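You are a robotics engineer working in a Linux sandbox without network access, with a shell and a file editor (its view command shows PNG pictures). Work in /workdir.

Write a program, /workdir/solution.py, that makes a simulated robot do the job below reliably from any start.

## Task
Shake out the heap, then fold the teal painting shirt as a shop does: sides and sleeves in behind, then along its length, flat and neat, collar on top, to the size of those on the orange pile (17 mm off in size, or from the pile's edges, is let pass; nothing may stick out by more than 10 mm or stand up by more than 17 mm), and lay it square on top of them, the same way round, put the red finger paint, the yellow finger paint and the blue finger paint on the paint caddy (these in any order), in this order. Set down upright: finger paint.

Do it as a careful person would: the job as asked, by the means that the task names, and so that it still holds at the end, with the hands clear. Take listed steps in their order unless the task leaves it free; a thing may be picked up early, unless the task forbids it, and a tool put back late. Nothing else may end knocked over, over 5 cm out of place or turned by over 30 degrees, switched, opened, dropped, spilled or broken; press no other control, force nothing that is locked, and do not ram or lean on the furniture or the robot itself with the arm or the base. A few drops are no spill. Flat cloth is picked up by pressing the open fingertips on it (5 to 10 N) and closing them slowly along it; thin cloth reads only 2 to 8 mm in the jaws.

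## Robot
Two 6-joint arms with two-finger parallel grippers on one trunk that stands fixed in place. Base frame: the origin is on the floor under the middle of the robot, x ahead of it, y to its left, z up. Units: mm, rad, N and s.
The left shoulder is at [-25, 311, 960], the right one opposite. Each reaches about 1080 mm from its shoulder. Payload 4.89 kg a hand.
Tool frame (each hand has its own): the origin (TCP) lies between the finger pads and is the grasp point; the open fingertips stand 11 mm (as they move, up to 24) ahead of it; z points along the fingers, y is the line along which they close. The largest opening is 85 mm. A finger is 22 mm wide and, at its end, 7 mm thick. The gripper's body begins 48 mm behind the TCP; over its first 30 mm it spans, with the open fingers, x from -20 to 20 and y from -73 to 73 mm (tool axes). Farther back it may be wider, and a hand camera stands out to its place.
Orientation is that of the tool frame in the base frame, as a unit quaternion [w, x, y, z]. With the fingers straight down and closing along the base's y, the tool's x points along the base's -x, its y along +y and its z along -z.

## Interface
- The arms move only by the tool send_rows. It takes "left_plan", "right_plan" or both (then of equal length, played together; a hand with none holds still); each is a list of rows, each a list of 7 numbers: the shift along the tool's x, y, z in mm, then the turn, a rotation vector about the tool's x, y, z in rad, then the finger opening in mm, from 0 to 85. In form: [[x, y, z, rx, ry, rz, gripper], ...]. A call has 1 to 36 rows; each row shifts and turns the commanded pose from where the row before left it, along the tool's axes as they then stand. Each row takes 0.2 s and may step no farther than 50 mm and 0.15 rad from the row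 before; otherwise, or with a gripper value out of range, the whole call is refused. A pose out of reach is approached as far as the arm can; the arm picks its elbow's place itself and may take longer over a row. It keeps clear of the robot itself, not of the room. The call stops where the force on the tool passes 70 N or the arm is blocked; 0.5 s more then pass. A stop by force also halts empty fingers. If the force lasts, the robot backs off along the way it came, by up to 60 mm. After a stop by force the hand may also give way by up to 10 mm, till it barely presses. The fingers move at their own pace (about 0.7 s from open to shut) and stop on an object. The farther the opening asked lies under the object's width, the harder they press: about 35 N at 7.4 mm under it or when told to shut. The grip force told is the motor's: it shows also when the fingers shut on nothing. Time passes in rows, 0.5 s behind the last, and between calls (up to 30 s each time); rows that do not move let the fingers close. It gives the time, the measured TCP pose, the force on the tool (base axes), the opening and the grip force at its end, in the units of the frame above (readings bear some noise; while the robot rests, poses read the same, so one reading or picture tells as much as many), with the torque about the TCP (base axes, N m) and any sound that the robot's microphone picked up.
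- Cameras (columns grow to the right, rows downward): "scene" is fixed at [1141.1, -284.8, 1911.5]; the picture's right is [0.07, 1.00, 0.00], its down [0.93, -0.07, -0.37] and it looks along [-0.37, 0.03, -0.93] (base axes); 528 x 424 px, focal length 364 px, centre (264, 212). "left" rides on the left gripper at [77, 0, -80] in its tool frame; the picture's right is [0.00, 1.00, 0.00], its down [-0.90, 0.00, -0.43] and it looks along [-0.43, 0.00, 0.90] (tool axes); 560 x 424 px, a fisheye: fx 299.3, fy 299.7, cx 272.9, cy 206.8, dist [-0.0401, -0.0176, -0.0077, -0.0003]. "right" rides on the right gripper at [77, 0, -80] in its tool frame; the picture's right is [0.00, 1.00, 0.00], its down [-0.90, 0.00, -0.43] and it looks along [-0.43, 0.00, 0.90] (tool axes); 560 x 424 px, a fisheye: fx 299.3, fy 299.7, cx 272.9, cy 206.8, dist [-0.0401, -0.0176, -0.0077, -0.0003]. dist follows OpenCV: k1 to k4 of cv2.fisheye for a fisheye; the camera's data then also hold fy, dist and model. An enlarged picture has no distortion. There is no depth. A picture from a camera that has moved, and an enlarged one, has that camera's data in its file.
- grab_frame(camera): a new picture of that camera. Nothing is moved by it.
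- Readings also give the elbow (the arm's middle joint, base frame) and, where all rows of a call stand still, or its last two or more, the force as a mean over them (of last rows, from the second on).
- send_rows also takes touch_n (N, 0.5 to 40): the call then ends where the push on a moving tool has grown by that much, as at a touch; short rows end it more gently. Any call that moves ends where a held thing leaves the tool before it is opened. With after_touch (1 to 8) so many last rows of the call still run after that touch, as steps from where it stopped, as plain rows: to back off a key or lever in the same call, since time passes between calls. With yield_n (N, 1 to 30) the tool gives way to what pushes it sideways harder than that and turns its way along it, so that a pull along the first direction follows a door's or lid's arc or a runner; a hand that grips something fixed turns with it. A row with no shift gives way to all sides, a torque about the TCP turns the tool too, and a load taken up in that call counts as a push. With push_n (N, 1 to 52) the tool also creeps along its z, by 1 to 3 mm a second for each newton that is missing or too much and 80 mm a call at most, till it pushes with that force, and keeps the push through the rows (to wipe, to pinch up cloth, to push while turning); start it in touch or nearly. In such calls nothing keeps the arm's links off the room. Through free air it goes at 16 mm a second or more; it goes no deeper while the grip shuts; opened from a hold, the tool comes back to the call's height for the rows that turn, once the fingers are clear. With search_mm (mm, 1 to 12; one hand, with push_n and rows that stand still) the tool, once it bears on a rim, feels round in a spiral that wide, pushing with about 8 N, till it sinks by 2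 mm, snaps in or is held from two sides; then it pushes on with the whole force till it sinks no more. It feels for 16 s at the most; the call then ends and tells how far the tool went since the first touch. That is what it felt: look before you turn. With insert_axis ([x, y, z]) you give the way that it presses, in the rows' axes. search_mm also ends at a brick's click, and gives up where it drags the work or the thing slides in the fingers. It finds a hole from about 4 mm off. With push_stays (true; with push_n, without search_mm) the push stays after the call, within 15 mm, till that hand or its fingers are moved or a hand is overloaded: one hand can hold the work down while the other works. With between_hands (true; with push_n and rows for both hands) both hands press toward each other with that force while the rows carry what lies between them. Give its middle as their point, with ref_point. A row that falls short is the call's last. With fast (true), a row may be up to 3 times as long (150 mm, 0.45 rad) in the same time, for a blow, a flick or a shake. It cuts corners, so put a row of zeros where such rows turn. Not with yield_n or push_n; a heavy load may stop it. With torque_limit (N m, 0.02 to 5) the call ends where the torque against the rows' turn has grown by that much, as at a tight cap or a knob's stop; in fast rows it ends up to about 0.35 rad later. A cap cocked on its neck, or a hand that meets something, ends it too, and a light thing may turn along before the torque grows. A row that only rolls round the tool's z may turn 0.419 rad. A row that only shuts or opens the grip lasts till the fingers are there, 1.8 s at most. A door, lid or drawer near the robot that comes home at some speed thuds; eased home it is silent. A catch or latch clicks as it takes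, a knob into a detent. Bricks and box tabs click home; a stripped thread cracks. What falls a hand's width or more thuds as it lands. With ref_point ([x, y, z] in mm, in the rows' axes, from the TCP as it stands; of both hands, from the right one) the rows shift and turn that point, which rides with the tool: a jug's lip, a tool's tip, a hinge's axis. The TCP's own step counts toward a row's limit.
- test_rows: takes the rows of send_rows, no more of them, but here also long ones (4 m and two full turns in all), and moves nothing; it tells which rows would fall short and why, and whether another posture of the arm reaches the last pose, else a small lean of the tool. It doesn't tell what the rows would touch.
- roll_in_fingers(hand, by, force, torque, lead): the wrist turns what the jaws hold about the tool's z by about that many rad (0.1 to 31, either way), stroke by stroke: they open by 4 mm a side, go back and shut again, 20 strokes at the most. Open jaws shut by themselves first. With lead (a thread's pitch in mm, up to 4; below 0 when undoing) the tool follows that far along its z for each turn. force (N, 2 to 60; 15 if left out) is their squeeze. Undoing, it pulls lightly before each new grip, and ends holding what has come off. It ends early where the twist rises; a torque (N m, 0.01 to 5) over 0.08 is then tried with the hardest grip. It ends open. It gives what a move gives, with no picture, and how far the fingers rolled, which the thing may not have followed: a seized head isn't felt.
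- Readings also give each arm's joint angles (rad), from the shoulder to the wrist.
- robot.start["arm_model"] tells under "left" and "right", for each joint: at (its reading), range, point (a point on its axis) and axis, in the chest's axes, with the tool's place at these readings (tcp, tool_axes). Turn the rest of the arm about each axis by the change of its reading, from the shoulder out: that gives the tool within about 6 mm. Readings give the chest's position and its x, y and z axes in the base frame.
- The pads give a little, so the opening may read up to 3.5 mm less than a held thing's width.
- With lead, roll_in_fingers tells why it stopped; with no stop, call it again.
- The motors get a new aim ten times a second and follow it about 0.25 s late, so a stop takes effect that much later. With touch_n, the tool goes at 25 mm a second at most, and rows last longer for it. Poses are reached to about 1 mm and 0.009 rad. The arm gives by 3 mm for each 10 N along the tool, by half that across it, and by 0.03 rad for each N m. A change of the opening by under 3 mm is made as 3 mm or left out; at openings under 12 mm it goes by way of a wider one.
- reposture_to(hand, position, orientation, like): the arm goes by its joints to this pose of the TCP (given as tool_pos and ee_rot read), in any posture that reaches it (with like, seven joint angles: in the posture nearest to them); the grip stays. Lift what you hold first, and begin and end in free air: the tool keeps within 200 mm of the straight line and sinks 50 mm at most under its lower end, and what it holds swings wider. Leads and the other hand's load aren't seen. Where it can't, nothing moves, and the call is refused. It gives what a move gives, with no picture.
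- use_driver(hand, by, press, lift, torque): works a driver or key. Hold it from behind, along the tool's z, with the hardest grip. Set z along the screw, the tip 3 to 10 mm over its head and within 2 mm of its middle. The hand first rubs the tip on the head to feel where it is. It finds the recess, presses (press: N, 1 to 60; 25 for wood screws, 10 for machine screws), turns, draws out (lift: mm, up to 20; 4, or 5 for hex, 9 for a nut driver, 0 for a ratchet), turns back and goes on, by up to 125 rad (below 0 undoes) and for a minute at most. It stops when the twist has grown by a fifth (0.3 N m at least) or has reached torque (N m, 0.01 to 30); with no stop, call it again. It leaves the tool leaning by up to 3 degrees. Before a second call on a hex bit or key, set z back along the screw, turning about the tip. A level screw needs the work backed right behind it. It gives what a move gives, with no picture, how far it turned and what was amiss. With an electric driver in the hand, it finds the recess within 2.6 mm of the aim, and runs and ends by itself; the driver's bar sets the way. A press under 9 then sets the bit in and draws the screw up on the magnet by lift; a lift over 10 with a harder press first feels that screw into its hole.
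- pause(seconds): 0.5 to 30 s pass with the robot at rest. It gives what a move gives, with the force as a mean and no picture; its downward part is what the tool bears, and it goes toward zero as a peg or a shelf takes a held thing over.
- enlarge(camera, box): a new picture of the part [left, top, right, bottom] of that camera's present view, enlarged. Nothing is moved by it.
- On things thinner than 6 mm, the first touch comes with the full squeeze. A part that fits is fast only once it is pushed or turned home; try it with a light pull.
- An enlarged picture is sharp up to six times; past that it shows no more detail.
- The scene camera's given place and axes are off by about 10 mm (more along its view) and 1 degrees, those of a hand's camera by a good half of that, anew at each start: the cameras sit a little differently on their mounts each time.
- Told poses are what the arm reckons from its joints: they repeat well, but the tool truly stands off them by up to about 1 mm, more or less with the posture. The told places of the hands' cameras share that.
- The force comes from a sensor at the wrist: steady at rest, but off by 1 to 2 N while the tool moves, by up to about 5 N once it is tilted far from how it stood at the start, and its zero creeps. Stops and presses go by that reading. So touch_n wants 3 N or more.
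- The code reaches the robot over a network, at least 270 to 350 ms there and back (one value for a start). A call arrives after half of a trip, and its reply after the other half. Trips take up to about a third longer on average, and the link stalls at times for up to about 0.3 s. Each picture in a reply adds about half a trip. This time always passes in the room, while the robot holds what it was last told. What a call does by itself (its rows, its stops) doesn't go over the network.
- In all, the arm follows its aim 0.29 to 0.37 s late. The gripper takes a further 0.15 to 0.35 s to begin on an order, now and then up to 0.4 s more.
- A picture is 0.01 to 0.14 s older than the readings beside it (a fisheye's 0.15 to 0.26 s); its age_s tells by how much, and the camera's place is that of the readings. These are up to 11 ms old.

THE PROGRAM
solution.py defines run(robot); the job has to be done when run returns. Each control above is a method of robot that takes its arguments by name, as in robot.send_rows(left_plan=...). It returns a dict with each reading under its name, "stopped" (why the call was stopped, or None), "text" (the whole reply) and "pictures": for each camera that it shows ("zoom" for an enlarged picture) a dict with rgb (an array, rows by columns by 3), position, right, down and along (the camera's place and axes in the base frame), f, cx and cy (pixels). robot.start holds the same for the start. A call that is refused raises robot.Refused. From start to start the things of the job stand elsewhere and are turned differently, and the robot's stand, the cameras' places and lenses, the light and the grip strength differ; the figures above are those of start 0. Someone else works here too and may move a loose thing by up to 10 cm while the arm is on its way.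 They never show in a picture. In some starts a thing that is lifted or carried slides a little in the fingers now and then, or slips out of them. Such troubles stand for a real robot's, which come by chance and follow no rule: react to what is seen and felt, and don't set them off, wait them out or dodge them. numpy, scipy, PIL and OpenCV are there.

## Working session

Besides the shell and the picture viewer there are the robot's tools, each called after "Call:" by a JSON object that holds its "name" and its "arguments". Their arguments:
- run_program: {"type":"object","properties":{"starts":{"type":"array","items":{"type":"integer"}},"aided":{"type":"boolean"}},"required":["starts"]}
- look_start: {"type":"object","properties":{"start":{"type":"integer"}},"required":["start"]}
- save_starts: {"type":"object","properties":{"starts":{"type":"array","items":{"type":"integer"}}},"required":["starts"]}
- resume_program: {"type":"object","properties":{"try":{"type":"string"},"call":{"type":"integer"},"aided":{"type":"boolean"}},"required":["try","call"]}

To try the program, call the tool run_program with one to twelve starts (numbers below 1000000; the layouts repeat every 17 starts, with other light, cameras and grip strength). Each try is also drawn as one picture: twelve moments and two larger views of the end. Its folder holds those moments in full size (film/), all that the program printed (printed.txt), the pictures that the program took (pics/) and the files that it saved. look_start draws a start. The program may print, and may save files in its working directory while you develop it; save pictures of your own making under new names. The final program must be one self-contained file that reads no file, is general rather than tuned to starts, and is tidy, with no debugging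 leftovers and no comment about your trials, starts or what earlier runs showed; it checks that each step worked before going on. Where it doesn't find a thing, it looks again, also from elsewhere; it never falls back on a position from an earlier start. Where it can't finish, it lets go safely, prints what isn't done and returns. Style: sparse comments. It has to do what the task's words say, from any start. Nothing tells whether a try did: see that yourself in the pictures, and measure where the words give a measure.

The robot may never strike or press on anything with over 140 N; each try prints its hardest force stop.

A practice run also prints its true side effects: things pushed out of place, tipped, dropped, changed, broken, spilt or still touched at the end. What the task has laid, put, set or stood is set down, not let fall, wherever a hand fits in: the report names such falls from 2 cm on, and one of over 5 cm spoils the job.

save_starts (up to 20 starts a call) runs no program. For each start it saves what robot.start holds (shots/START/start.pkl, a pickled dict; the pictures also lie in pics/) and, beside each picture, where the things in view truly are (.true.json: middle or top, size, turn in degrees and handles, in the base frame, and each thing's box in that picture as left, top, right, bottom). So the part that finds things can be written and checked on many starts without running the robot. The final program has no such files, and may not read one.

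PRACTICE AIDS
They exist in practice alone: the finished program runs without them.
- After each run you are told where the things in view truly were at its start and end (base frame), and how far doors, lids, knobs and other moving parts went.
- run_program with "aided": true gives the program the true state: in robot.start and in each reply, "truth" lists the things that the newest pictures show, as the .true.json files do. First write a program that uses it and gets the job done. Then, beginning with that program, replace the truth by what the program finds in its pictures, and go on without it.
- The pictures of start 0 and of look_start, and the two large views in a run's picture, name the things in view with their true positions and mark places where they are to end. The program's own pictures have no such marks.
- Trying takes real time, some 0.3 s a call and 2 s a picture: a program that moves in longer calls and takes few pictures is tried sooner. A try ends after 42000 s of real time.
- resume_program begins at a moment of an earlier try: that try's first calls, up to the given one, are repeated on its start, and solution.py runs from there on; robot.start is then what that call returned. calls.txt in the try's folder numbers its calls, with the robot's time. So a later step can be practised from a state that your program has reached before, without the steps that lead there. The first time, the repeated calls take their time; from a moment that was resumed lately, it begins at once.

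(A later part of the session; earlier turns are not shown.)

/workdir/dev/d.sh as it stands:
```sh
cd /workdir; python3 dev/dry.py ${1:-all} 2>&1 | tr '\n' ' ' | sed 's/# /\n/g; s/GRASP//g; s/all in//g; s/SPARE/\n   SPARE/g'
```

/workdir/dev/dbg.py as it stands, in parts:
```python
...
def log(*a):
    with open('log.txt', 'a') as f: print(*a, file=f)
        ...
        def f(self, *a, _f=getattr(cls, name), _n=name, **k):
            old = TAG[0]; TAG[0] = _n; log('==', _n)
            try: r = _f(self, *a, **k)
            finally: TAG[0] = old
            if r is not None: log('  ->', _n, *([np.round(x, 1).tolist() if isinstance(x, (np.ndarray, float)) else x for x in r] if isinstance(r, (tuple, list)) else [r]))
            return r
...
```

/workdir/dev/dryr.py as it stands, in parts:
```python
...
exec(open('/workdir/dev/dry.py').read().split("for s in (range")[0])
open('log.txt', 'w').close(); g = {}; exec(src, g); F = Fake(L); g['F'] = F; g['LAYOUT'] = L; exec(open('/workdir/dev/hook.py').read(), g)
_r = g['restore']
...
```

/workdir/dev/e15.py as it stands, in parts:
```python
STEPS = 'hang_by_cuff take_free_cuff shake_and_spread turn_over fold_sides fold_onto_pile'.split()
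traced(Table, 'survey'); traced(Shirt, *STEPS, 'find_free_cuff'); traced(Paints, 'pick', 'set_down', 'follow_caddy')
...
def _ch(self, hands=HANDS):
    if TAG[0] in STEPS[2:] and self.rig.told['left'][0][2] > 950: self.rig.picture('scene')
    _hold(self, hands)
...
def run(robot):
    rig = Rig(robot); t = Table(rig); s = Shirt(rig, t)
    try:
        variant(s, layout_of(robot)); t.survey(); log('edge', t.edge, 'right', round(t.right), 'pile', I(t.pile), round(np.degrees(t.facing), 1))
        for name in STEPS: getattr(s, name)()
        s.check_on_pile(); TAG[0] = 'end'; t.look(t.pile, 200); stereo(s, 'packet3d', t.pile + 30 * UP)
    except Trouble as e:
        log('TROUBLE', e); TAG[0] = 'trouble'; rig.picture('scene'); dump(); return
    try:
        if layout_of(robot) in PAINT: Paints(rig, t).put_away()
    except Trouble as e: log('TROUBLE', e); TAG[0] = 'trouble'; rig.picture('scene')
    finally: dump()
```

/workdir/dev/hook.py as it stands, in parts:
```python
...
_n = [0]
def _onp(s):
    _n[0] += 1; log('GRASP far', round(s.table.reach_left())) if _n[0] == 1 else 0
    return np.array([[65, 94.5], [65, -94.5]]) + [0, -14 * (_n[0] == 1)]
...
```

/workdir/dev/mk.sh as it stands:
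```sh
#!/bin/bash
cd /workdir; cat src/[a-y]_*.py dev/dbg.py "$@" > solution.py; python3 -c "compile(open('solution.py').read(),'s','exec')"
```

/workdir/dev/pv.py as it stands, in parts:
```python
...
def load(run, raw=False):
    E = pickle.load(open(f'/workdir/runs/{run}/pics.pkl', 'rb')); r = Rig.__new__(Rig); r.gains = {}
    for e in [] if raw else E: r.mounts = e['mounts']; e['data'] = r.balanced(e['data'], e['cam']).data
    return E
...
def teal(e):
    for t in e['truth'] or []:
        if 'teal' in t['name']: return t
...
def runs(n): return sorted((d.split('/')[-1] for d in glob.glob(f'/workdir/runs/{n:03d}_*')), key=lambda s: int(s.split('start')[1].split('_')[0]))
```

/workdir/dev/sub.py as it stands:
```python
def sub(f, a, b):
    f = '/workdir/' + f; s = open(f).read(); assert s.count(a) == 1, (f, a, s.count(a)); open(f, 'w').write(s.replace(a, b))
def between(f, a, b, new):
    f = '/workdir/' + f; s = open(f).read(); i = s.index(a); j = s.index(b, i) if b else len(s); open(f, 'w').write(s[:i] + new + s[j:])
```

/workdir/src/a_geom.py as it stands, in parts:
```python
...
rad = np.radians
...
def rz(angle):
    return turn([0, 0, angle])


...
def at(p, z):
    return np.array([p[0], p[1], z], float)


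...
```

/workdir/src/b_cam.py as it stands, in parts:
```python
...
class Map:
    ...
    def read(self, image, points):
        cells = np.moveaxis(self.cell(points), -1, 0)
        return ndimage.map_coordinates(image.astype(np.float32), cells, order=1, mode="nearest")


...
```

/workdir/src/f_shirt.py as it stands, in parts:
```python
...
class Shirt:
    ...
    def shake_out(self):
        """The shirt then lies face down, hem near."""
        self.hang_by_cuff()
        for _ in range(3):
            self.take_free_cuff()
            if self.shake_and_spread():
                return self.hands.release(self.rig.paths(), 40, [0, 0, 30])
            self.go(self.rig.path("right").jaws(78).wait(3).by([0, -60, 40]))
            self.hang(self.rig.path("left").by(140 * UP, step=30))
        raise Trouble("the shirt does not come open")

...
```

```bash
cd /workdir; grep -n "STEPS" dev/dbg.py dev/e15.py | cut -c1-200; python3 - <<'E'
exec(open('/workdir/dev/sub.py').read())
sub('dev/e15.py', "STEPS = 'hang_by_cuff take_free_cuff shake_and_spread turn_over fold_sides fold_onto_pile'.split()", "STEPS = 'hang_by_cuff take_free_cuff shake_and_spread turn_over fold_sides fold_onto_pile shake_out'.split()")
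sub('dev/e15.py', "for name in STEPS: getattr(s, name)()", "for name in [STEPS[6]] + STEPS[3:6]: getattr(s, name)()")
sub('dev/e15.py', "if TAG[0] in STEPS[2:] and", "if TAG[0] in STEPS[3:6] and")
sub('dev/hook.py', "    _n[0] += 1;", "    s.skew = 3; _n[0] += 1;")
E
dev/mk.sh dev/e15.py dev/e18.py; dev/d.sh | cut -c1-250
```

```text
dev/e15.py:1:STEPS = 'hang_by_cuff take_free_cuff shake_and_spread turn_over fold_sides fold_onto_pile'.split()
dev/e15.py:2:traced(Table, 'survey'); traced(Shirt, *STEPS, 'find_free_cuff'); traced(Paints, 'pick', 'set_down', 'follow_caddy')
dev/e15.py:9:    if TAG[0] in STEPS[2:] and self.rig.told['left'][0][2] > 950: self.rig.picture('scene')
dev/e15.py:25:        for name in STEPS: getattr(s, name)()

0 t 229     
   SPARE shake_out left 7 / 22 -19 [528, -90, 1326] [0.67 0.76 0.   0.   0.79 1.67 1.67] -19  tilts [25, 30]   ahead 104 pitch 0.5  far 144   ahead -15 pitch 1.0   ahead -15 pitch 1.0 
1 t 186   tilts [25, 30]   ahead 60 pitch 1.1  far -24   ahead -15 pitch 1.0   ahead -15 pitch 1.0 
2 t 260   tilts [25, 30]   ahead 96 pitch 1.1  far 29   ahead -15 pitch 1.0   ahead -15 pitch 1.0  blue [20.  0.]  yellow [ 20. 180.]  red [0. 0.] 
3 t 183     
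   SPARE gap fold_sides -12 3 / 21 [705, -343, 808] [925, -382, 809]  tilts [40, 20]   ahead 100 pitch 1.1    
   SPARE table fold_onto_pile left 76 17 / 19  far 109   ahead -15 pitch 1.0    
   SPARE table fold_onto_pile left 76 27 / 29   ahead -15 pitch 1.0    
   SPARE table fold_onto_pile left 76 27 / 29    
   SPARE table fold_onto_pile left 76 0 / 34 
4 t 230   tilts [25, 30]   ahead 88 pitch 1.1  far 22   ahead -15 pitch 1.0   ahead -15 pitch 1.0 
5 t 183   tilts [45, 20]   ahead 104 pitch 0.5  far 238   ahead -15 pitch 1.0   ahead -15 pitch 1.0 
6 t 183   tilts [40, 20]   ahead 104 pitch 0.5    
   SPARE table fold_onto_pile left 70 17 / 19  far 155   ahead -15 pitch 1.0    
   SPARE table fold_onto_pile left 70 27 / 29   ahead -15 pitch 1.0    
   SPARE table fold_onto_pile left 70 27 / 29    
   SPARE table fold_onto_pile left 71 0 / 32 
7 t 264   tilts [25, 30]   ahead 52 pitch 1.1  far 10   ahead -15 pitch 1.0   ahead -15 pitch 1.0  blue [20.  0.]  red [ 20. 180.]  yellow [10.  0.] 
8 t 185   tilts [25, 30]   ahead 104 pitch 0.5  far 96   ahead -15 pitch 1.0   ahead -15 pitch 1.0 
9 t 229     
   SPARE shake_out left 7 / 22 -24 [528, -98, 1326] [0.68 0.77 0.   0.   0.79 1.67 1.68] -24  tilts [25, 30]   ahead 104 pitch 0.7  far 80   ahead -15 pitch 1.0   ahead -15 pitch 1.0 
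10 t 182   tilts [25, 30]   ahead 104 pitch 0.7  far 23   ahead -15 pitch 1.0   ahead -15 pitch 1.0 
11 t 227     
   SPARE shake_out left 7 / 22 -41 [528, -134, 1326] [0.72 0.79 0.   0.   0.82 1.67 1.72] -41  tilts [30, 25]   ahead 104 pitch 0.5  far 158   ahead -15 pitch 1.0   ahead -15 pitch 1.0 
12 t 184   tilts [30, 25]   ahead 104 pitch 0.3  far 167   ahead -15 pitch 1.0   ahead -15 pitch 1.0 
13 t 229   tilts [25, 30]   ahead 60 pitch 1.1  far -12   ahead -15 pitch 1.0   ahead -15 pitch 1.0 
14 t 184   tilts [25, 30]   ahead 104 pitch 0.5  far 62   ahead -15 pitch 1.0   ahead -15 pitch 1.0 
15 t 182   tilts [25, 30]   ahead 104 pitch 1.1  far 14   ahead -15 pitch 1.0   ahead -15 pitch 1.0 
16 t 184   tilts [30, 25]   ahead 40 pitch 1.1  far -75   ahead -15 pitch 1.0   ahead -15 pitch 1.0 
```

```bash
cd /workdir; sed -i 's/self.hang(self.rig.path("left").by(140 \* UP, step=30))/self.hang(self.rig.path("left").by([0, 110, 90], step=30))/' src/f_shirt.py; dev/mk.sh dev/e15.py dev/e18.py; dev/d.sh 0,4,9,11,13,5,3,8| grep -c "shake"; python3 -c "print([374+k for k in (0,1,2,3,4,7,9,10,11,13,15,16)], 374%17)"
```

```text
0
[374, 375, 376, 377, 378, 381, 383, 384, 385, 387, 389, 390] 0
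```

Call:
{"name": "run_program", "arguments": {"starts": [374,375,376,377,378,381,383,384,385,387,389,390], "aided": true}}

```text
start 374: the program ran to its end; ended at 344 s after 122 calls; force stops 0; side effects: none; picture: runs/041_start374/film.png
truly, at the start (base frame, mm): teal painting shirt middle [737.0, 237.0, 772.0], its own corners (two of the hem, then the upper outer ends) [[652.0, 223.0, 742.0], [729.0, 241.0, 741.0], [783.0, 137.0, 741.0], [681.0, 311.0, 741.0]], the middle of its top edge [826.0, 207.0, 742.0], 21% lying open; finger paint middle [767.0, -667.0, 772.0], turned -73.0 degrees; paint caddy middle [957.0, -681.0, 761.0], turned 20.0 degrees; finger paint middle [787.0, -749.0, 772.0], turned -73.0 degrees; finger paint middle [666.0, -760.0, 769.0], turned -111.0 degrees
truly, at the end (base frame, mm): teal painting shirt middle [882.0, -33.0, 795.0], its own corners (two of the hem, then the upper outer ends) [[953.0, -1.0, 803.0], [965.0, -101.0, 786.0], [935.0, -6.0, 795.0], [956.0, -57.0, 797.0]], the middle of its top edge [994.0, -33.0, 783.0], 28% lying open; finger paint middle [767.0, -667.0, 772.0], turned -73.0 degrees; paint caddy middle [957.0, -681.0, 761.0], turned 20.0 degrees; finger paint middle [787.0, -749.0, 772.0], turned -73.0 degrees; finger paint middle [666.0, -760.0, 769.0], turned -111.0 degrees; folded painting shirt middle [887.0, -35.0, 771.0], turned -91.0 degrees; folded painting shirt middle [898.0, -46.0, 750.0], turned -94.0 degrees; paint board middle [817.0, -695.0, 743.0], turned -73.0 degrees
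The folded shirt measures 231 x 201 mm and lies within 10 mm of the pile's edges.

start 375: the program ran to its end; ended at 224 s after 83 calls; force stops 0; side effects: none; picture: runs/041_start375/film.png
truly, at the start (base frame, mm): teal painting shirt middle [866.0, 495.0, 772.0], its own corners (two of the hem, then the upper outer ends) [[781.0, 479.0, 742.0], [858.0, 499.0, 741.0], [914.0, 396.0, 741.0], [809.0, 568.0, 741.0]], the middle of its top edge [956.0, 467.0, 742.0], 20% lying open; finger paint middle [833.0, -443.0, 772.0], turned -97.0 degrees; paint caddy middle [1002.0, -512.0, 761.0], turned -17.0 degrees; finger paint middle [825.0, -535.0, 772.0], turned -80.0 degrees; finger paint middle [757.0, -474.0, 772.0], turned -97.0 degrees; paint board middle [868.0, -489.0, 743.0], turned -97.0 degrees
truly, at the end (base frame, mm): teal painting shirt middle [920.0, 200.0, 796.0], its own corners (two of the hem, then the upper outer ends) [[1007.0, 251.0, 799.0], [1001.0, 189.0, 789.0], [986.0, 226.0, 792.0], [974.0, 157.0, 812.0]], the middle of its top edge [1027.0, 196.0, 783.0], 27% lying open; finger paint middle [833.0, -443.0, 772.0], turned -97.0 degrees; paint caddy middle [1002.0, -512.0, 761.0], turned -17.0 degrees; finger paint middle [825.0, -535.0, 772.0], turned -80.0 degrees; finger paint middle [757.0, -474.0, 772.0], turned -97.0 degrees; folded painting shirt middle [926.0, 199.0, 771.0], turned -89.0 degrees; folded painting shirt middle [937.0, 191.0, 750.0], turned -92.0 degrees; paint board middle [868.0, -489.0, 743.0], turned -97.0 degrees
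The folded shirt measures 226 x 202 mm and lies within 10 mm of the pile's edges.

start 376: the program ran to its end; ended at 179 s after 74 calls; force stops 0; side effects: paint shirt is still touched; picture: runs/041_start376/film.png
truly, at the start (base frame, mm): teal painting shirt middle [747.0, 443.0, 772.0], its own corners (two of the hem, then the upper outer ends) [[660.0, 436.0, 742.0], [739.0, 448.0, 741.0], [785.0, 340.0, 741.0], [697.0, 522.0, 741.0]], the middle of its top edge [833.0, 407.0, 742.0], 21% lying open; finger paint middle [770.0, -502.0, 772.0], turned -99.0 degrees; paint caddy middle [947.0, -587.0, 761.0], turned -26.0 degrees; finger paint middle [768.0, -584.0, 772.0], turned 72.0 degrees; finger paint middle [692.0, -531.0, 772.0], turned -99.0 degrees; folded painting shirt middle [907.0, 173.0, 771.0], turned -84.0 degrees; folded painting shirt middle [921.0, 169.0, 750.0], turned -87.0 degrees; paint board middle [803.0, -550.0, 743.0], turned -99.0 degrees
truly, at the end (base frame, mm): teal painting shirt middle [596.0, 26.0, 1060.0], its own corners (two of the hem, then the upper outer ends) [[616.0, 41.0, 835.0], [644.0, -14.0, 1000.0], [581.0, 13.0, 1307.0], [560.0, 5.0, 861.0]], the middle of its top edge [554.0, 22.0, 1082.0], 11% lying open; finger paint middle [770.0, -502.0, 772.0], turned -99.0 degrees; paint caddy middle [947.0, -587.0, 761.0], turned -26.0 degrees; finger paint middle [768.0, -584.0, 772.0], turned 72.0 degrees; finger paint middle [692.0, -531.0, 772.0], turned -99.0 degrees

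start 377: the program ran to its end; ended at 231 s after 82 calls; force stops 0; side effects: none; picture: runs/041_start377/film.png
truly, at the start (base frame, mm): teal painting shirt middle [861.0, 192.0, 772.0], its own corners (two of the hem, then the upper outer ends) [[777.0, 173.0, 742.0], [853.0, 195.0, 741.0], [914.0, 95.0, 741.0], [801.0, 263.0, 741.0]], the middle of its top edge [952.0, 168.0, 742.0], 20% lying open; finger paint middle [779.0, -731.0, 772.0], turned -67.0 degrees; paint caddy middle [933.0, -715.0, 761.0], turned 94.0 degrees; finger paint middle [807.0, -811.0, 772.0], turned -67.0 degrees; finger paint middle [726.0, -816.0, 772.0], turned 31.0 degrees; folded painting shirt middle [901.0, -95.0, 771.0], turned -97.0 degrees
truly, at the end (base frame, mm): teal painting shirt middle [900.0, -93.0, 794.0], its own corners (two of the hem, then the upper outer ends) [[989.0, -71.0, 792.0], [983.0, -147.0, 794.0], [972.0, -88.0, 787.0], [965.0, -107.0, 795.0]], the middle of its top edge [1006.0, -98.0, 782.0], 29% lying open; finger paint middle [779.0, -731.0, 772.0], turned -67.0 degrees; paint caddy middle [933.0, -715.0, 761.0], turned 94.0 degrees; finger paint middle [807.0, -811.0, 772.0], turned -67.0 degrees; finger paint middle [726.0, -816.0, 772.0], turned 31.0 degrees; folded painting shirt middle [893.0, -96.0, 771.0], turned -99.0 degrees; folded painting shirt middle [904.0, -111.0, 750.0], turned -102.0 degrees; paint board middle [833.0, -754.0, 743.0], turned -67.0 degrees
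The folded shirt measures 230 x 207 mm and lies within 13 mm of the pile's edges.
That is not as neat as was asked.

start 378: the program ran to its end; ended at 290 s after 106 calls; force stops 0; side effects: none; picture: runs/041_start378/film.png
truly, at the start (base frame, mm): teal painting shirt middle [735.0, 435.0, 772.0], its own corners (two of the hem, then the upper outer ends) [[650.0, 420.0, 742.0], [727.0, 438.0, 741.0], [783.0, 335.0, 741.0], [678.0, 509.0, 741.0]], the middle of its top edge [824.0, 406.0, 742.0], 21% lying open; finger paint middle [741.0, -501.0, 772.0], turned -84.0 degrees; paint caddy middle [944.0, -533.0, 760.0], turned 70.0 degrees; finger paint middle [744.0, -585.0, 772.0], turned -84.0 degrees; finger paint middle [673.0, -548.0, 772.0], turned -84.0 degrees; paint board middle [785.0, -539.0, 743.0], turned -84.0 degrees
truly, at the end (base frame, mm): teal painting shirt middle [912.0, 174.0, 797.0], its own corners (two of the hem, then the upper outer ends) [[992.0, 226.0, 790.0], [1004.0, 137.0, 792.0], [937.0, 173.0, 794.0], [986.0, 170.0, 789.0]], the middle of its top edge [1023.0, 180.0, 783.0], 27% lying open; finger paint middle [741.0, -501.0, 772.0], turned -84.0 degrees; paint caddy middle [944.0, -533.0, 760.0], turned 70.0 degrees; finger paint middle [744.0, -585.0, 772.0], turned -84.0 degrees; finger paint middle [673.0, -548.0, 772.0], turned -84.0 degrees; folded painting shirt middle [924.0, 181.0, 771.0], turned -81.0 degrees; folded painting shirt middle [938.0, 180.0, 750.0], turned -84.0 degrees; paint board middle [785.0, -539.0, 743.0], turned -84.0 degrees
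The folded shirt measures 220 x 202 mm and lies within 11 mm of the pile's edges.

start 381: the program ran to its end; ended at 343 s after 140 calls; force stops 0; side effects: none; picture: runs/041_start381/film.png
truly, at the start (base frame, mm): teal painting shirt middle [791.0, 491.0, 772.0], its own corners (two of the hem, then the upper outer ends) [[707.0, 469.0, 742.0], [783.0, 494.0, 741.0], [847.0, 396.0, 741.0], [728.0, 560.0, 741.0]], the middle of its top edge [883.0, 470.0, 742.0], 20% lying open; finger paint middle [820.0, -420.0, 772.0], turned 118.0 degrees; paint caddy middle [992.0, -460.0, 761.0], turned -66.0 degrees; finger paint middle [828.0, -525.0, 772.0], turned 102.0 degrees; finger paint middle [718.0, -490.0, 772.0], turned 100.0 degrees; paint board middle [861.0, -464.0, 743.0], turned -75.0 degrees
truly, at the end (base frame, mm): teal painting shirt middle [895.0, 205.0, 797.0], its own corners (two of the hem, then the upper outer ends) [[962.0, 257.0, 794.0], [966.0, 228.0, 792.0], [942.0, 242.0, 792.0], [955.0, 174.0, 809.0]], the middle of its top edge [1000.0, 231.0, 784.0], 28% lying open; finger paint middle [980.0, -498.0, 777.0], turned 123.0 degrees; paint caddy middle [992.0, -459.0, 761.0], turned -66.0 degrees; finger paint middle [1007.0, -424.0, 777.0], turned 114.0 degrees; finger paint middle [1026.0, -475.0, 777.0], turned 79.0 degrees; paint board middle [861.0, -464.0, 743.0], turned -75.0 degrees; folded painting shirt middle [901.0, 204.0, 771.0], turned -76.0 degrees; folded painting shirt middle [915.0, 205.0, 750.0], turned -79.0 degrees
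The folded shirt measures 229 x 202 mm and lies within 7 mm of the pile's edges.

start 383: the program ran to its end; ended at 268 s after 99 calls; force stops 0; side effects: none; picture: runs/041_start383/film.png
truly, at the start (base frame, mm): teal painting shirt middle [815.0, 247.0, 772.0], its own corners (two of the hem, then the upper outer ends) [[731.0, 228.0, 742.0], [807.0, 250.0, 741.0], [868.0, 149.0, 741.0], [755.0, 318.0, 741.0]], the middle of its top edge [906.0, 222.0, 742.0], 20% lying open; finger paint middle [768.0, -658.0, 772.0], turned -9.0 degrees; paint caddy middle [871.0, -707.0, 761.0], turned -87.0 degrees; finger paint middle [748.0, -755.0, 772.0], turned -87.0 degrees; finger paint middle [679.0, -714.0, 772.0], turned -87.0 degrees
truly, at the end (base frame, mm): teal painting shirt middle [908.0, -18.0, 797.0], its own corners (two of the hem, then the upper outer ends) [[967.0, -9.0, 799.0], [946.0, -74.0, 799.0], [978.0, -17.0, 790.0], [942.0, -72.0, 813.0]], the middle of its top edge [1012.0, -55.0, 783.0], 28% lying open; finger paint middle [768.0, -658.0, 772.0], turned -9.0 degrees; paint caddy middle [871.0, -707.0, 761.0], turned -87.0 degrees; finger paint middle [748.0, -755.0, 772.0], turned -87.0 degrees; finger paint middle [679.0, -714.0, 772.0], turned -87.0 degrees; folded painting shirt middle [915.0, -22.0, 771.0], turned -111.0 degrees; folded painting shirt middle [921.0, -30.0, 750.0], turned -113.0 degrees; paint board middle [791.0, -711.0, 743.0], turned -87.0 degrees
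The folded shirt measures 233 x 202 mm and lies within 9 mm of the pile's edges.

start 384: the program ran to its end; ended at 232 s after 83 calls; force stops 0; side effects: none; picture: runs/041_start384/film.png
truly, at the start (base frame, mm): teal painting shirt middle [850.0, 389.0, 772.0], its own corners (two of the hem, then the upper outer ends) [[765.0, 371.0, 742.0], [841.0, 392.0, 741.0], [901.0, 291.0, 741.0], [790.0, 461.0, 741.0]], the middle of its top edge [940.0, 363.0, 742.0], 21% lying open; finger paint middle [819.0, -537.0, 772.0], turned -110.0 degrees; paint caddy middle [911.0, -600.0, 761.0], turned -121.0 degrees; finger paint middle [786.0, -614.0, 772.0], turned -110.0 degrees; finger paint middle [699.0, -552.0, 772.0], turned 154.0 degrees; folded painting shirt middle [899.0, 123.0, 771.0], turned -99.0 degrees
truly, at the end (base frame, mm): teal painting shirt middle [896.0, 125.0, 796.0], its own corners (two of the hem, then the upper outer ends) [[989.0, 165.0, 793.0], [951.0, 39.0, 799.0], [955.0, 138.0, 791.0], [941.0, 69.0, 804.0]], the middle of its top edge [1005.0, 106.0, 783.0], 28% lying open; finger paint middle [819.0, -537.0, 772.0], turned -110.0 degrees; paint caddy middle [911.0, -600.0, 761.0], turned -121.0 degrees; finger paint middle [786.0, -614.0, 772.0], turned -110.0 degrees; finger paint middle [699.0, -552.0, 772.0], turned 154.0 degrees; folded painting shirt middle [899.0, 122.0, 771.0], turned -100.0 degrees; folded painting shirt middle [908.0, 108.0, 750.0], turned -102.0 degrees; paint board middle [843.0, -590.0, 743.0], turned -110.0 degrees
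The folded shirt measures 230 x 210 mm and lies within 15 mm of the pile's edges.
That is not as neat as was asked.

start 385: the program ran to its end; ended at 289 s after 104 calls; force stops 0; side effects: none; picture: runs/041_start385/film.png
truly, at the start (base frame, mm): teal painting shirt middle [817.0, 239.0, 772.0], its own corners (two of the hem, then the upper outer ends) [[734.0, 215.0, 742.0], [808.0, 242.0, 741.0], [875.0, 145.0, 741.0], [752.0, 306.0, 741.0]], the middle of its top edge [909.0, 220.0, 742.0], 20% lying open; finger paint middle [752.0, -688.0, 772.0], turned -82.0 degrees; paint caddy middle [954.0, -719.0, 761.0], turned -12.0 degrees; finger paint middle [780.0, -766.0, 772.0], turned 47.0 degrees; finger paint middle [606.0, -757.0, 760.0], turned -91.0 degrees; paint board middle [798.0, -724.0, 743.0], turned -82.0 degrees
truly, at the end (base frame, mm): teal painting shirt middle [817.0, -49.0, 797.0], its own corners (two of the hem, then the upper outer ends) [[911.0, -32.0, 798.0], [891.0, -121.0, 790.0], [879.0, -44.0, 798.0], [863.0, -98.0, 808.0]], the middle of its top edge [922.0, -61.0, 783.0], 28% lying open; finger paint middle [752.0, -688.0, 772.0], turned -82.0 degrees; paint caddy middle [954.0, -719.0, 761.0], turned -12.0 degrees; finger paint middle [780.0, -766.0, 772.0], turned 47.0 degrees; finger paint middle [606.0, -757.0, 760.0], turned -91.0 degrees; folded painting shirt middle [823.0, -51.0, 771.0], turned -106.0 degrees; folded painting shirt middle [840.0, -60.0, 750.0], turned -108.0 degrees; paint board middle [798.0, -724.0, 743.0], turned -82.0 degrees
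The folded shirt measures 230 x 205 mm and lies within 12 mm of the pile's edges.

start 387: the program ran to its end; ended at 271 s after 101 calls; force stops 0; side effects: none; picture: runs/041_start387/film.png
truly, at the start (base frame, mm): teal painting shirt middle [854.0, 490.0, 772.0], its own corners (two of the hem, then the upper outer ends) [[768.0, 479.0, 742.0], [846.0, 494.0, 741.0], [897.0, 388.0, 741.0], [801.0, 566.0, 741.0]], the middle of its top edge [942.0, 457.0, 742.0], 20% lying open; finger paint middle [808.0, -417.0, 772.0], turned -67.0 degrees; paint caddy middle [1007.0, -501.0, 759.0], turned 119.0 degrees; finger paint middle [836.0, -497.0, 772.0], turned -67.0 degrees; finger paint middle [758.0, -482.0, 772.0], turned -67.0 degrees
truly, at the end (base frame, mm): teal painting shirt middle [876.0, 230.0, 795.0], its own corners (two of the hem, then the upper outer ends) [[945.0, 277.0, 792.0], [954.0, 204.0, 791.0], [921.0, 242.0, 785.0], [954.0, 231.0, 788.0]], the middle of its top edge [989.0, 240.0, 783.0], 30% lying open; finger paint middle [808.0, -417.0, 772.0], turned -67.0 degrees; paint caddy middle [1007.0, -501.0, 759.0], turned 119.0 degrees; finger paint middle [836.0, -497.0, 772.0], turned -67.0 degrees; finger paint middle [758.0, -482.0, 772.0], turned -67.0 degrees; folded painting shirt middle [884.0, 233.0, 771.0], turned -84.0 degrees; folded painting shirt middle [897.0, 229.0, 750.0], turned -87.0 degrees; paint board middle [861.0, -441.0, 743.0], turned -67.0 degrees
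The folded shirt measures 235 x 219 mm and lies within 18 mm of the pile's edges.
That is not as neat as was asked.

start 389: the program ran to its end; ended at 326 s after 116 calls; force stops 0; side effects: none; picture: runs/041_start389/film.png
truly, at the start (base frame, mm): teal painting shirt middle [824.0, 398.0, 772.0], its own corners (two of the hem, then the upper outer ends) [[738.0, 386.0, 742.0], [816.0, 403.0, 741.0], [869.0, 298.0, 741.0], [769.0, 474.0, 741.0]], the middle of its top edge [913.0, 368.0, 742.0], 21% lying open; finger paint middle [788.0, -582.0, 772.0], turned -61.0 degrees; paint caddy middle [913.0, -561.0, 761.0], turned -61.0 degrees; finger paint middle [819.0, -640.0, 772.0], turned -115.0 degrees; finger paint middle [744.0, -651.0, 772.0], turned -61.0 degrees; folded painting shirt middle [928.0, 112.0, 771.0], turned -91.0 degrees; folded painting shirt middle [939.0, 103.0, 750.0], turned -93.0 degrees
truly, at the end (base frame, mm): teal painting shirt middle [921.0, 114.0, 797.0], its own corners (two of the hem, then the upper outer ends) [[978.0, 144.0, 803.0], [992.0, 74.0, 785.0], [947.0, 132.0, 801.0], [992.0, 80.0, 801.0]], the middle of its top edge [1033.0, 102.0, 783.0], 27% lying open; finger paint middle [788.0, -582.0, 772.0], turned -61.0 degrees; paint caddy middle [913.0, -561.0, 761.0], turned -61.0 degrees; finger paint middle [819.0, -640.0, 772.0], turned -115.0 degrees; finger paint middle [744.0, -651.0, 772.0], turned -61.0 degrees; folded painting shirt middle [926.0, 113.0, 771.0], turned -92.0 degrees; folded painting shirt middle [937.0, 103.0, 750.0], turned -94.0 degrees; paint board middle [843.0, -599.0, 743.0], turned -61.0 degrees
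The folded shirt measures 227 x 195 mm and lies within 4 mm of the pile's edges.

start 390: the program ran to its end; ended at 217 s after 81 calls; force stops 0; side effects: none; picture: runs/041_start390/film.png
truly, at the start (base frame, mm): teal painting shirt middle [788.0, 496.0, 772.0], its own corners (two of the hem, then the upper outer ends) [[703.0, 483.0, 742.0], [780.0, 500.0, 741.0], [833.0, 395.0, 741.0], [733.0, 571.0, 741.0]], the middle of its top edge [877.0, 465.0, 742.0], 20% lying open; finger paint middle [869.0, -434.0, 772.0], turned -81.0 degrees; paint caddy middle [958.0, -512.0, 761.0], turned -107.0 degrees; finger paint middle [826.0, -516.0, 772.0], turned -107.0 degrees; finger paint middle [751.0, -435.0, 772.0], turned -127.0 degrees
truly, at the end (base frame, mm): teal painting shirt middle [925.0, 224.0, 800.0], its own corners (two of the hem, then the upper outer ends) [[999.0, 243.0, 786.0], [995.0, 196.0, 787.0], [977.0, 245.0, 797.0], [967.0, 174.0, 802.0]], the middle of its top edge [1032.0, 199.0, 783.0], 26% lying open; finger paint middle [869.0, -434.0, 772.0], turned -81.0 degrees; paint caddy middle [958.0, -512.0, 761.0], turned -107.0 degrees; finger paint middle [826.0, -516.0, 772.0], turned -107.0 degrees; finger paint middle [751.0, -435.0, 772.0], turned -127.0 degrees; folded painting shirt middle [946.0, 219.0, 771.0], turned -104.0 degrees; folded painting shirt middle [952.0, 207.0, 750.0], turned -109.0 degrees; paint board middle [881.0, -489.0, 743.0], turned -107.0 degrees
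The folded shirt measures 218 x 205 mm and lies within 13 mm of the pile's edges.
```

```bash
cd /workdir; for d in runs/041_*; do echo "$(basename $d | cut -c10-) L$(( $(basename $d | cut -c10-) % 17 )) $(grep -E 'ahead [0-9]|LAID|NUDGE|BARE|REDO|TROUBLE|SHORT' $d/log.txt | tr -s ' ' | tr '\n' ' ' | sed 's/pitch [0-9.]* //; s/LAID/|/g; s/\.0 / /g')"; done; grep -n -B12 -A3 TROUBLE runs/041_start376/log.txt | cut -c1-230; grep -c "" runs/041_start376/log.txt; python3 dev/an.py 41 - 0.8
```

```text
374 L0  BARE 0.117 0.125 0.846  REDO  BARE 0.128 0.138 0.833  BARE 0.088 0.094 0.879  ahead 104  | 107 -85 far 115 top 820  NUDGE -16 0  | 107 -92 far 115 top 819  NUDGE -15 0  | 103 -96 far 117 top 817  | 104 -96 far 117 top 817 
375 L1  BARE 0.073 0.075 0.9  ahead 64  | 83 -107 far 106 top 826  NUDGE 16 0  | 91 -105 far 110 top 820  NUDGE 16 0  | 97 -105 far 114 top 818  | 97 -105 far 114 top 818 
376 L2  BARE 0.142 0.142 0.828  BARE 0.116 0.12 0.852  BARE 0.341 0.343 0.615 TROUBLE the shirt does not come open 
377 L3  BARE 0.092 0.097 0.875  ahead 104  | 102 -100 far 119 top 826  NUDGE -16 0  | 102 -108 far 116 top 826  NUDGE 3 0  | 101 -105 far 118 top 826  | 99 -107 far 116 top 823 
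378 L4  BARE 0.124 0.124 0.85  REDO  BARE 0.058 0.058 0.916  ahead 64  | 96 -96 far 105 top 821  NUDGE -16 12  | 83 -114 far 102 top 823  NUDGE 4 12  | 95 -105 far 104 top 818  | 96 -106 far 104 top 821 
381 L7  BARE 0.097 0.107 0.783  ahead 60  | 93 -99 far 113 top 822  NUDGE 16 0  | 101 -95 far 114 top 822  NUDGE -1 0  | 99 -101 far 114 top 819  | 100 -101 far 116 top 819 
383 L9  BARE 0.069 0.076 0.902  REDO  BARE 0.076 0.085 0.892  ahead 104  | 100 -93 far 117 top 822  NUDGE -16 12  | 95 -104 far 116 top 822  NUDGE 0 12  | 98 -102 far 116 top 823  | 99 -103 far 118 top 823 
384 L10  BARE 0.06 0.063 0.906  ahead 104  | 98 -94 far 111 top 822  NUDGE -16 0  | 94 -114 far 115 top 820  NUDGE 2 0  | 100 -109 far 113 top 819  | 100 -110 far 116 top 819 
385 L11  BARE 0.131 0.135 0.836  REDO  BARE 0.08 0.086 0.887  ahead 104  | 100 -94 far 113 top 824  NUDGE -16 12  | 98 -105 far 114 top 821  NUDGE 1 12  | 100 -102 far 117 top 820  | 98 -107 far 118 top 820 
387 L13  BARE 0.087 0.088 0.882  REDO  BARE 0.048 0.051 0.919  ahead 76  | 105 -104 far 118 top 815  NUDGE -16 12  | 97 -121 far 121 top 815  NUDGE 3 12  | 105 -113 far 120 top 815  | 106 -113 far 120 top 816 
389 L15  BARE 0.122 0.123 0.85  BARE 0.106 0.107 0.865  BARE 0.06 0.062 0.909  ahead 104  | 90 -92 far 114 top 821  NUDGE 16 12  | 100 -90 far 114 top 818  NUDGE -3 12  | 97 -97 far 115 top 818  | 97 -98 far 115 top 819 
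390 L16  BARE 0.041 0.043 0.931  ahead 24  | 100 -90 far 106 top 830  NUDGE -16 0  | 90 -109 far 103 top 833  NUDGE -1 0  | 97 -107 far 102 top 835  | 97 -107 far 102 top 835 
75-65 send r28 t=146.2 |r[647,26,866]F[-1,1,3]o78.4 T[630,33,839][639,-20,1002][582,16,1306][570,21,859][519,72,1099] 0.11 1328
76-66 send r41 t=149.5 |r[647,26,866]F[-1,1,3]o3.2 T[639,33,837][638,-23,1002][582,16,1305][578,28,859][522,74,1098] 0.11 1328
77-== shake_and_spread
78-67 send r75 t=154.9 |l[519,94,1140]F[0,0,0]o2.0|r[521,-317,1138]F[0,1,-1]o3.2 T[521,-338,1115][490,-132,906][521,84,1105][539,-243,830][522,5,897] 0.19 1147
79-68 send r37 t=157.8 |l[518,94,1140]F[0,0,0]o2.0|r[520,-316,1138]F[-1,0,-1]o3.2 T[520,-338,1116][492,-132,906][520,84,1105][528,-240,829][521,8,896] 0.18 1147
80-69 send r90 t=163.6 |l[913,92,811]F[0,-1,0]o2.0|r[915,-314,808]F[-1,0,0]o3.2 T[914,-336,785][782,-127,757][921,84,785][700,-234,749][764,15,742] 0.52 816
81-70 grab r8 t=None  T[914,-336,784][782,-127,757][921,84,785][700,-234,749][764,15,742] 0.52 815
82-  BARE 0.341 0.343 0.615
83-71 send r70 t=169.2 |l[518,94,1199]F[0,0,-1]o2.0|r[521,-317,1197]F[0,0,0]o3.2 T[521,-338,1174][487,-129,967][523,84,1166][525,-239,887][510,10,955] 0.19 1205
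84-  -> shake_and_spread False
85-72 send r34 t=172.5 |r[521,-377,1237]F[-1,0,0]o78.0 T[529,58,694][626,102,867][526,87,1169][539,-10,732][512,33,946] 0.13 1185
86-73 send r56 t=177.9 |l[578,21,1339]F[0,0,-1]o2.0 T[616,44,836][646,-11,1000][581,13,1307][560,7,861][554,22,1082] 0.11 1328
87:TROUBLE the shirt does not come open
88-74 grab r4 t=None  T[614,43,836][644,-11,1000][581,13,1307][558,7,861][553,23,1082] 0.11 1328
88
374  | w [167,167,176] h0h1t2t3n [36,121,25,105,84] top 772 | x -113..117 230x201 85/-82 94/-91 105/-93 tips 51 n 4 top 817 med 805
375  | w [169,160,161] h0h1t2t3n [54,111,29,134,84] top 774 | x -112..116 228x203 81/-74 87/-88 97/-102 tips 69 n -5 top 818 med 810
376  TROUBLE the shirt does not come open
377  | w [165,169,173] h0h1t2t3n [64,114,15,133,91] top 773 | x -105..128 233x206 88/-83 102/-90 103/-100 tips 20 n 16 top 823 med 806
378  | w [163,168,176] h0h1t2t3n [57,134,24,139,84] top 766 | x -114..109 223x201 77/-81 85/-95 95/-105 tips 11 n -16 top 821 med 809
381  | w [169,167,158] h0h1t2t3n [56,94,25,143,83] top 779 | x -112..118 230x201 85/-80 90/-92 98/-99 tips 69 n 2 top 819 med 808
383  | w [169,166,168] h0h1t2t3n [54,123,29,125,91] top 780 | x -115..118 233x202 84/-79 94/-87 98/-101 tips 64 n 4 top 823 med 808
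384  | w [166,164,162] h0h1t2t3n [63,98,31,131,82] top 776 | x -112..119 231x210 85/-71 93/-86 102/-103 tips 70 n 3 top 819 med 808
385  | w [161,163,155] h0h1t2t3n [33,77,26,107,76] top 777 | x -112..121 233x203 84/-78 96/-88 100/-99 tips 56 n 18 top 820 med 810
387  | w [174,167,172] h0h1t2t3n [48,117,35,118,93] top 771 | x -117..120 237x219 86/-83 94/-100 105/-111 tips 14 n -4 top 816 med 806
389  | w [165,165,164] h0h1t2t3n [56,106,35,133,91] top 774 | x -110..118 228x196 84/-80 88/-88 97/-96 tips 50 n -7 top 819 med 809
390  | w [163,163,162] h0h1t2t3n [47,99,18,124,83] top 765 | x -115..103 218x206 80/-75 95/-92 94/-107 tips 71 n 1 top 835 med 812
```

View /workdir/pics/st.png

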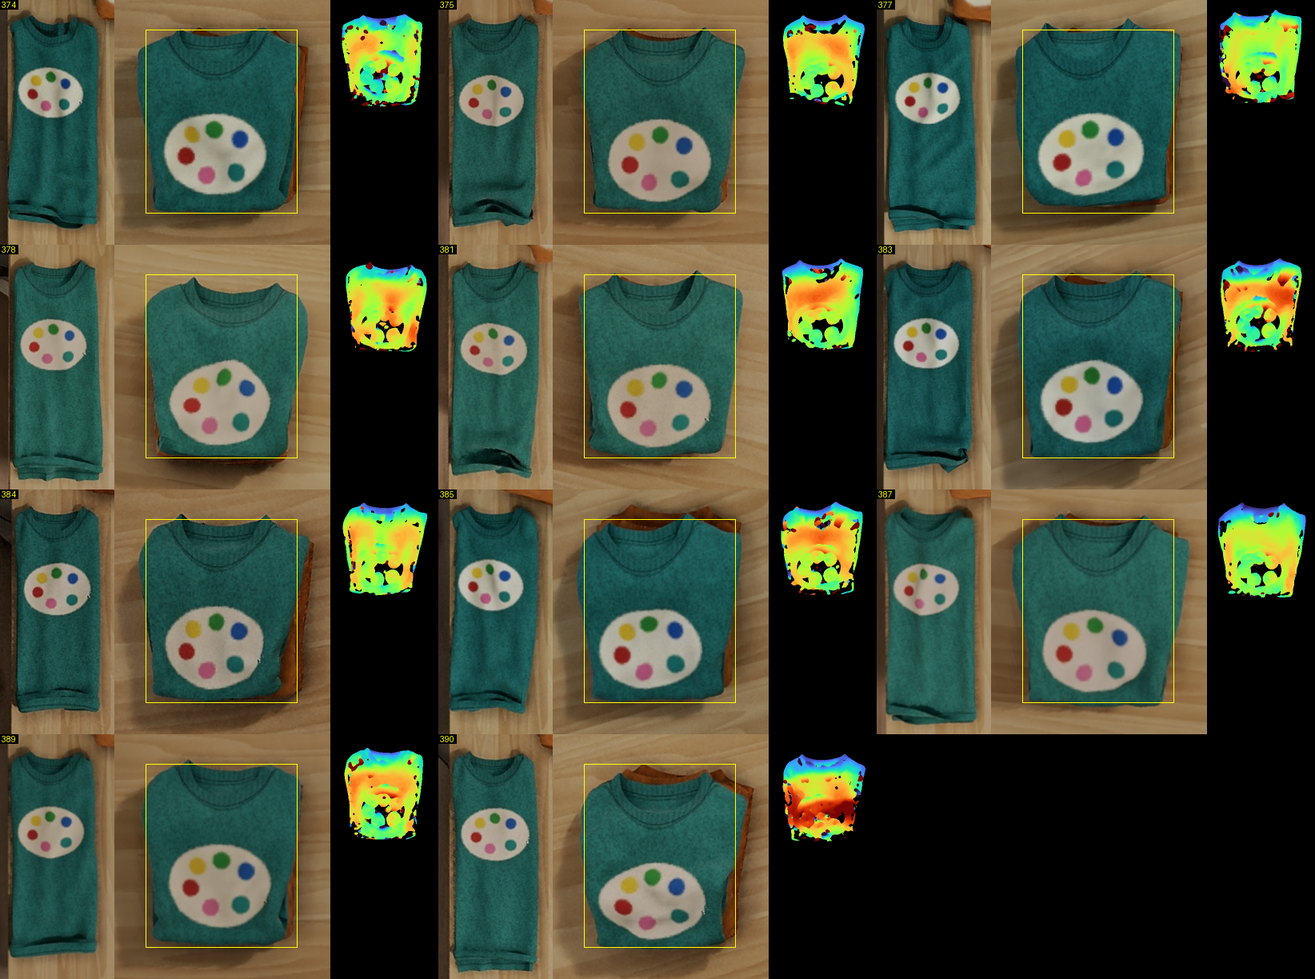

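```bash
cd /workdir; cat > dev/hx.py <<'E'
"""hx.py runs: where hem, tips and neck lie along the pile after the first lay."""
exec(open('/workdir/dev/pv.py').read()); import re
rows = []
for r in [r for n in sys.argv[1].split(',') for r in runs(int(n))]:
    try: E = load(r, True)
    except Exception: continue
    es = [e for e in E if e['tag'] == 'laid'] or [e for e in E if e['tag'] == 'end' and e['zoom']][:1]
    if not es: continue
    T = teal(es[0]); P = [t for x in E for t in (x['truth'] or []) if 'folded' in t['name'] and t['centre'][2] > 765][-1]
    C = (np.array(T['own_corners'] + [T['neck']]) - at(P['centre'], 0)) @ rz(rad(P['yaw'] + 90))
    L = open(f'/workdir/runs/{r}/log.txt').read(); a = int(re.findall(r'ahead (\d+)', L)[0]); s = int(r.split('start')[1])
    rows.append((a, f"{s} L{s % 17} ahead {a} top {T['top_z']:.0f} x h0 h1 t2 t3 n {C[:, 0].round().astype(int).tolist()} z {C[:2, 2].round().astype(int).tolist()}"))
for a, t in sorted(rows): print(t)
E
python3 dev/hx.py 34,35,36,41; cat > dev/cz.py <<'E'
import re, glob, numpy as np, sys
for d in sorted(glob.glob(f'/workdir/runs/{int(sys.argv[1]):03d}_*')):
    L = open(d + '/log.txt').read().split('\n'); out = []; T = None
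    for l in L:
        m = re.search(r' T(\[.*\]) ', l)
        if m: T = np.array(eval('[' + m.group(1).replace('][', '],[') + ']'), float)
        if '-> find_free_cuff' in l:
            c, h = (np.array(eval(x)) for x in re.findall(r'\[.*?\]', l)); g = T[3] - T[0]; f = c - h
            out.append(f"az {np.degrees(np.arctan2(g[1], g[0])):.0f} dz {g[2]:.0f} d {np.hypot(*g[:2]):.0f} seen dz {f[2]:.0f} err {np.linalg.norm(c - T[3]):.0f}")
    print(d[-3:], ' | '.join(out))
E
python3 dev/cz.py 41
```

```text
339 L16 ahead 20 top 834 x h0 h1 t2 t3 n [19, 43, -6, 34, 84] z [790, 789]
390 L16 ahead 24 top 830 x h0 h1 t2 t3 n [44, 54, 17, 27, 93] z [791, 790]
288 L16 ahead 32 top 830 x h0 h1 t2 t3 n [48, 63, 20, 38, 91] z [795, 794]
322 L16 ahead 32 top 828 x h0 h1 t2 t3 n [30, 51, 17, 44, 97] z [802, 789]
356 L16 ahead 32 top 826 x h0 h1 t2 t3 n [52, 54, 37, 55, 103] z [783, 786]
305 L16 ahead 40 top 821 x h0 h1 t2 t3 n [49, 56, 22, 67, 106] z [798, 788]
296 L7 ahead 60 top 826 x h0 h1 t2 t3 n [49, 71, 56, 44, 94] z [798, 787]
330 L7 ahead 60 top 827 x h0 h1 t2 t3 n [53, 69, 55, 61, 104] z [797, 789]
381 L7 ahead 60 top 822 x h0 h1 t2 t3 n [44, 70, 44, 37, 100] z [802, 792]
276 L4 ahead 64 top 820 x h0 h1 t2 t3 n [66, 74, 40, 47, 103] z [793, 788]
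290 L1 ahead 64 top 819 x h0 h1 t2 t3 n [63, 73, 39, 50, 96] z [793, 798]
293 L4 ahead 64 top 820 x h0 h1 t2 t3 n [76, 80, 51, 49, 101] z [795, 791]
307 L1 ahead 64 top 826 x h0 h1 t2 t3 n [55, 70, 31, 44, 92] z [798, 789]
313 L7 ahead 64 top 819 x h0 h1 t2 t3 n [75, 79, 40, 49, 100] z [797, 789]
324 L1 ahead 64 top 818 x h0 h1 t2 t3 n [77, 68, 45, 53, 103] z [786, 788]
327 L4 ahead 64 top 819 x h0 h1 t2 t3 n [66, 70, 47, 44, 97] z [792, 790]
375 L1 ahead 64 top 826 x h0 h1 t2 t3 n [65, 55, 56, 36, 91] z [801, 786]
378 L4 ahead 64 top 821 x h0 h1 t2 t3 n [69, 76, 28, 62, 96] z [795, 796]
273 L1 ahead 68 top 817 x h0 h1 t2 t3 n [74, 77, 47, 32, 94] z [801, 794]
279 L7 ahead 68 top 821 x h0 h1 t2 t3 n [80, 87, 37, 55, 96] z [800, 797]
336 L13 ahead 72 top 820 x h0 h1 t2 t3 n [58, 59, 47, 59, 104] z [791, 790]
353 L13 ahead 72 top 825 x h0 h1 t2 t3 n [67, 75, 46, 44, 99] z [805, 791]
285 L13 ahead 76 top 831 x h0 h1 t2 t3 n [82, 83, 38, 23, 90] z [795, 798]
302 L13 ahead 76 top 824 x h0 h1 t2 t3 n [41, 80, 39, 60, 102] z [807, 788]
319 L13 ahead 76 top 826 x h0 h1 t2 t3 n [61, 49, 36, 49, 95] z [807, 808]
387 L13 ahead 76 top 815 x h0 h1 t2 t3 n [66, 65, 45, 68, 105] z [793, 790]
325 L2 ahead 88 top 824 x h0 h1 t2 t3 n [65, 68, 38, 29, 90] z [796, 797]
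274 L2 ahead 92 top 824 x h0 h1 t2 t3 n [73, 80, 42, 28, 89] z [809, 806]
291 L2 ahead 92 top 822 x h0 h1 t2 t3 n [62, 75, 48, 31, 94] z [805, 792]
272 L0 ahead 104 top 824 x h0 h1 t2 t3 n [75, 74, 52, 33, 94] z [818, 812]
275 L3 ahead 104 top 820 x h0 h1 t2 t3 n [65, 94, 49, 61, 103] z [802, 795]
277 L5 ahead 104 top 823 x h0 h1 t2 t3 n [70, 88, 45, 58, 94] z [809, 791]
278 L6 ahead 104 top 818 x h0 h1 t2 t3 n [70, 92, 40, 41, 99] z [803, 790]
281 L9 ahead 104 top 823 x h0 h1 t2 t3 n [78, 78, 33, 54, 101] z [815, 803]
284 L12 ahead 104 top 825 x h0 h1 t2 t3 n [72, 80, 40, 49, 83] z [807, 807]
292 L3 ahead 104 top 818 x h0 h1 t2 t3 n [88, 85, 56, 43, 103] z [802, 796]
295 L6 ahead 104 top 820 x h0 h1 t2 t3 n [82, 88, 45, 40, 104] z [806, 786]
323 L0 ahead 104 top 822 x h0 h1 t2 t3 n [68, 79, 61, 38, 86] z [812, 790]
328 L5 ahead 104 top 823 x h0 h1 t2 t3 n [77, 65, 45, 40, 87] z [802, 791]
333 L10 ahead 104 top 829 x h0 h1 t2 t3 n [57, 62, 40, 52, 97] z [808, 806]
338 L15 ahead 104 top 823 x h0 h1 t2 t3 n [68, 82, 43, 44, 96] z [803, 802]
374 L0 ahead 104 top 820 x h0 h1 t2 t3 n [49, 72, 39, 60, 102] z [809, 796]
377 L3 ahead 104 top 826 x h0 h1 t2 t3 n [90, 103, 74, 76, 115] z [789, 787]
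383 L9 ahead 104 top 822 x h0 h1 t2 t3 n [44, 56, 57, 43, 102] z [804, 799]
384 L10 ahead 104 top 822 x h0 h1 t2 t3 n [61, 55, 46, 41, 102] z [802, 798]
385 L11 ahead 104 top 824 x h0 h1 t2 t3 n [64, 86, 48, 46, 92] z [802, 799]
389 L15 ahead 104 top 821 x h0 h1 t2 t3 n [55, 66, 24, 49, 105] z [805, 796]Traceback (most recent call last):
  File "/workdir/dev/cz.py", line 8, in <module>
    c, h = (np.array(eval(x)) for x in re.findall(r'\[.*?\]', l)); g = T[3] - T[0]; f = c - h
    ^^^^
  File "/workdir/dev/cz.py", line 8, in <genexpr>
    c, h = (np.array(eval(x)) for x in re.findall(r'\[.*?\]', l)); g = T[3] - T[0]; f = c - h
                     ~~~~^^^
  File "<string>", line 1
    [[648.54423456  46.81702422 867.00042644]
      ^^^^^^^^^^^^^^^^^^^^^^^^^
SyntaxError: invalid syntax. Perhaps you forgot a comma?
```

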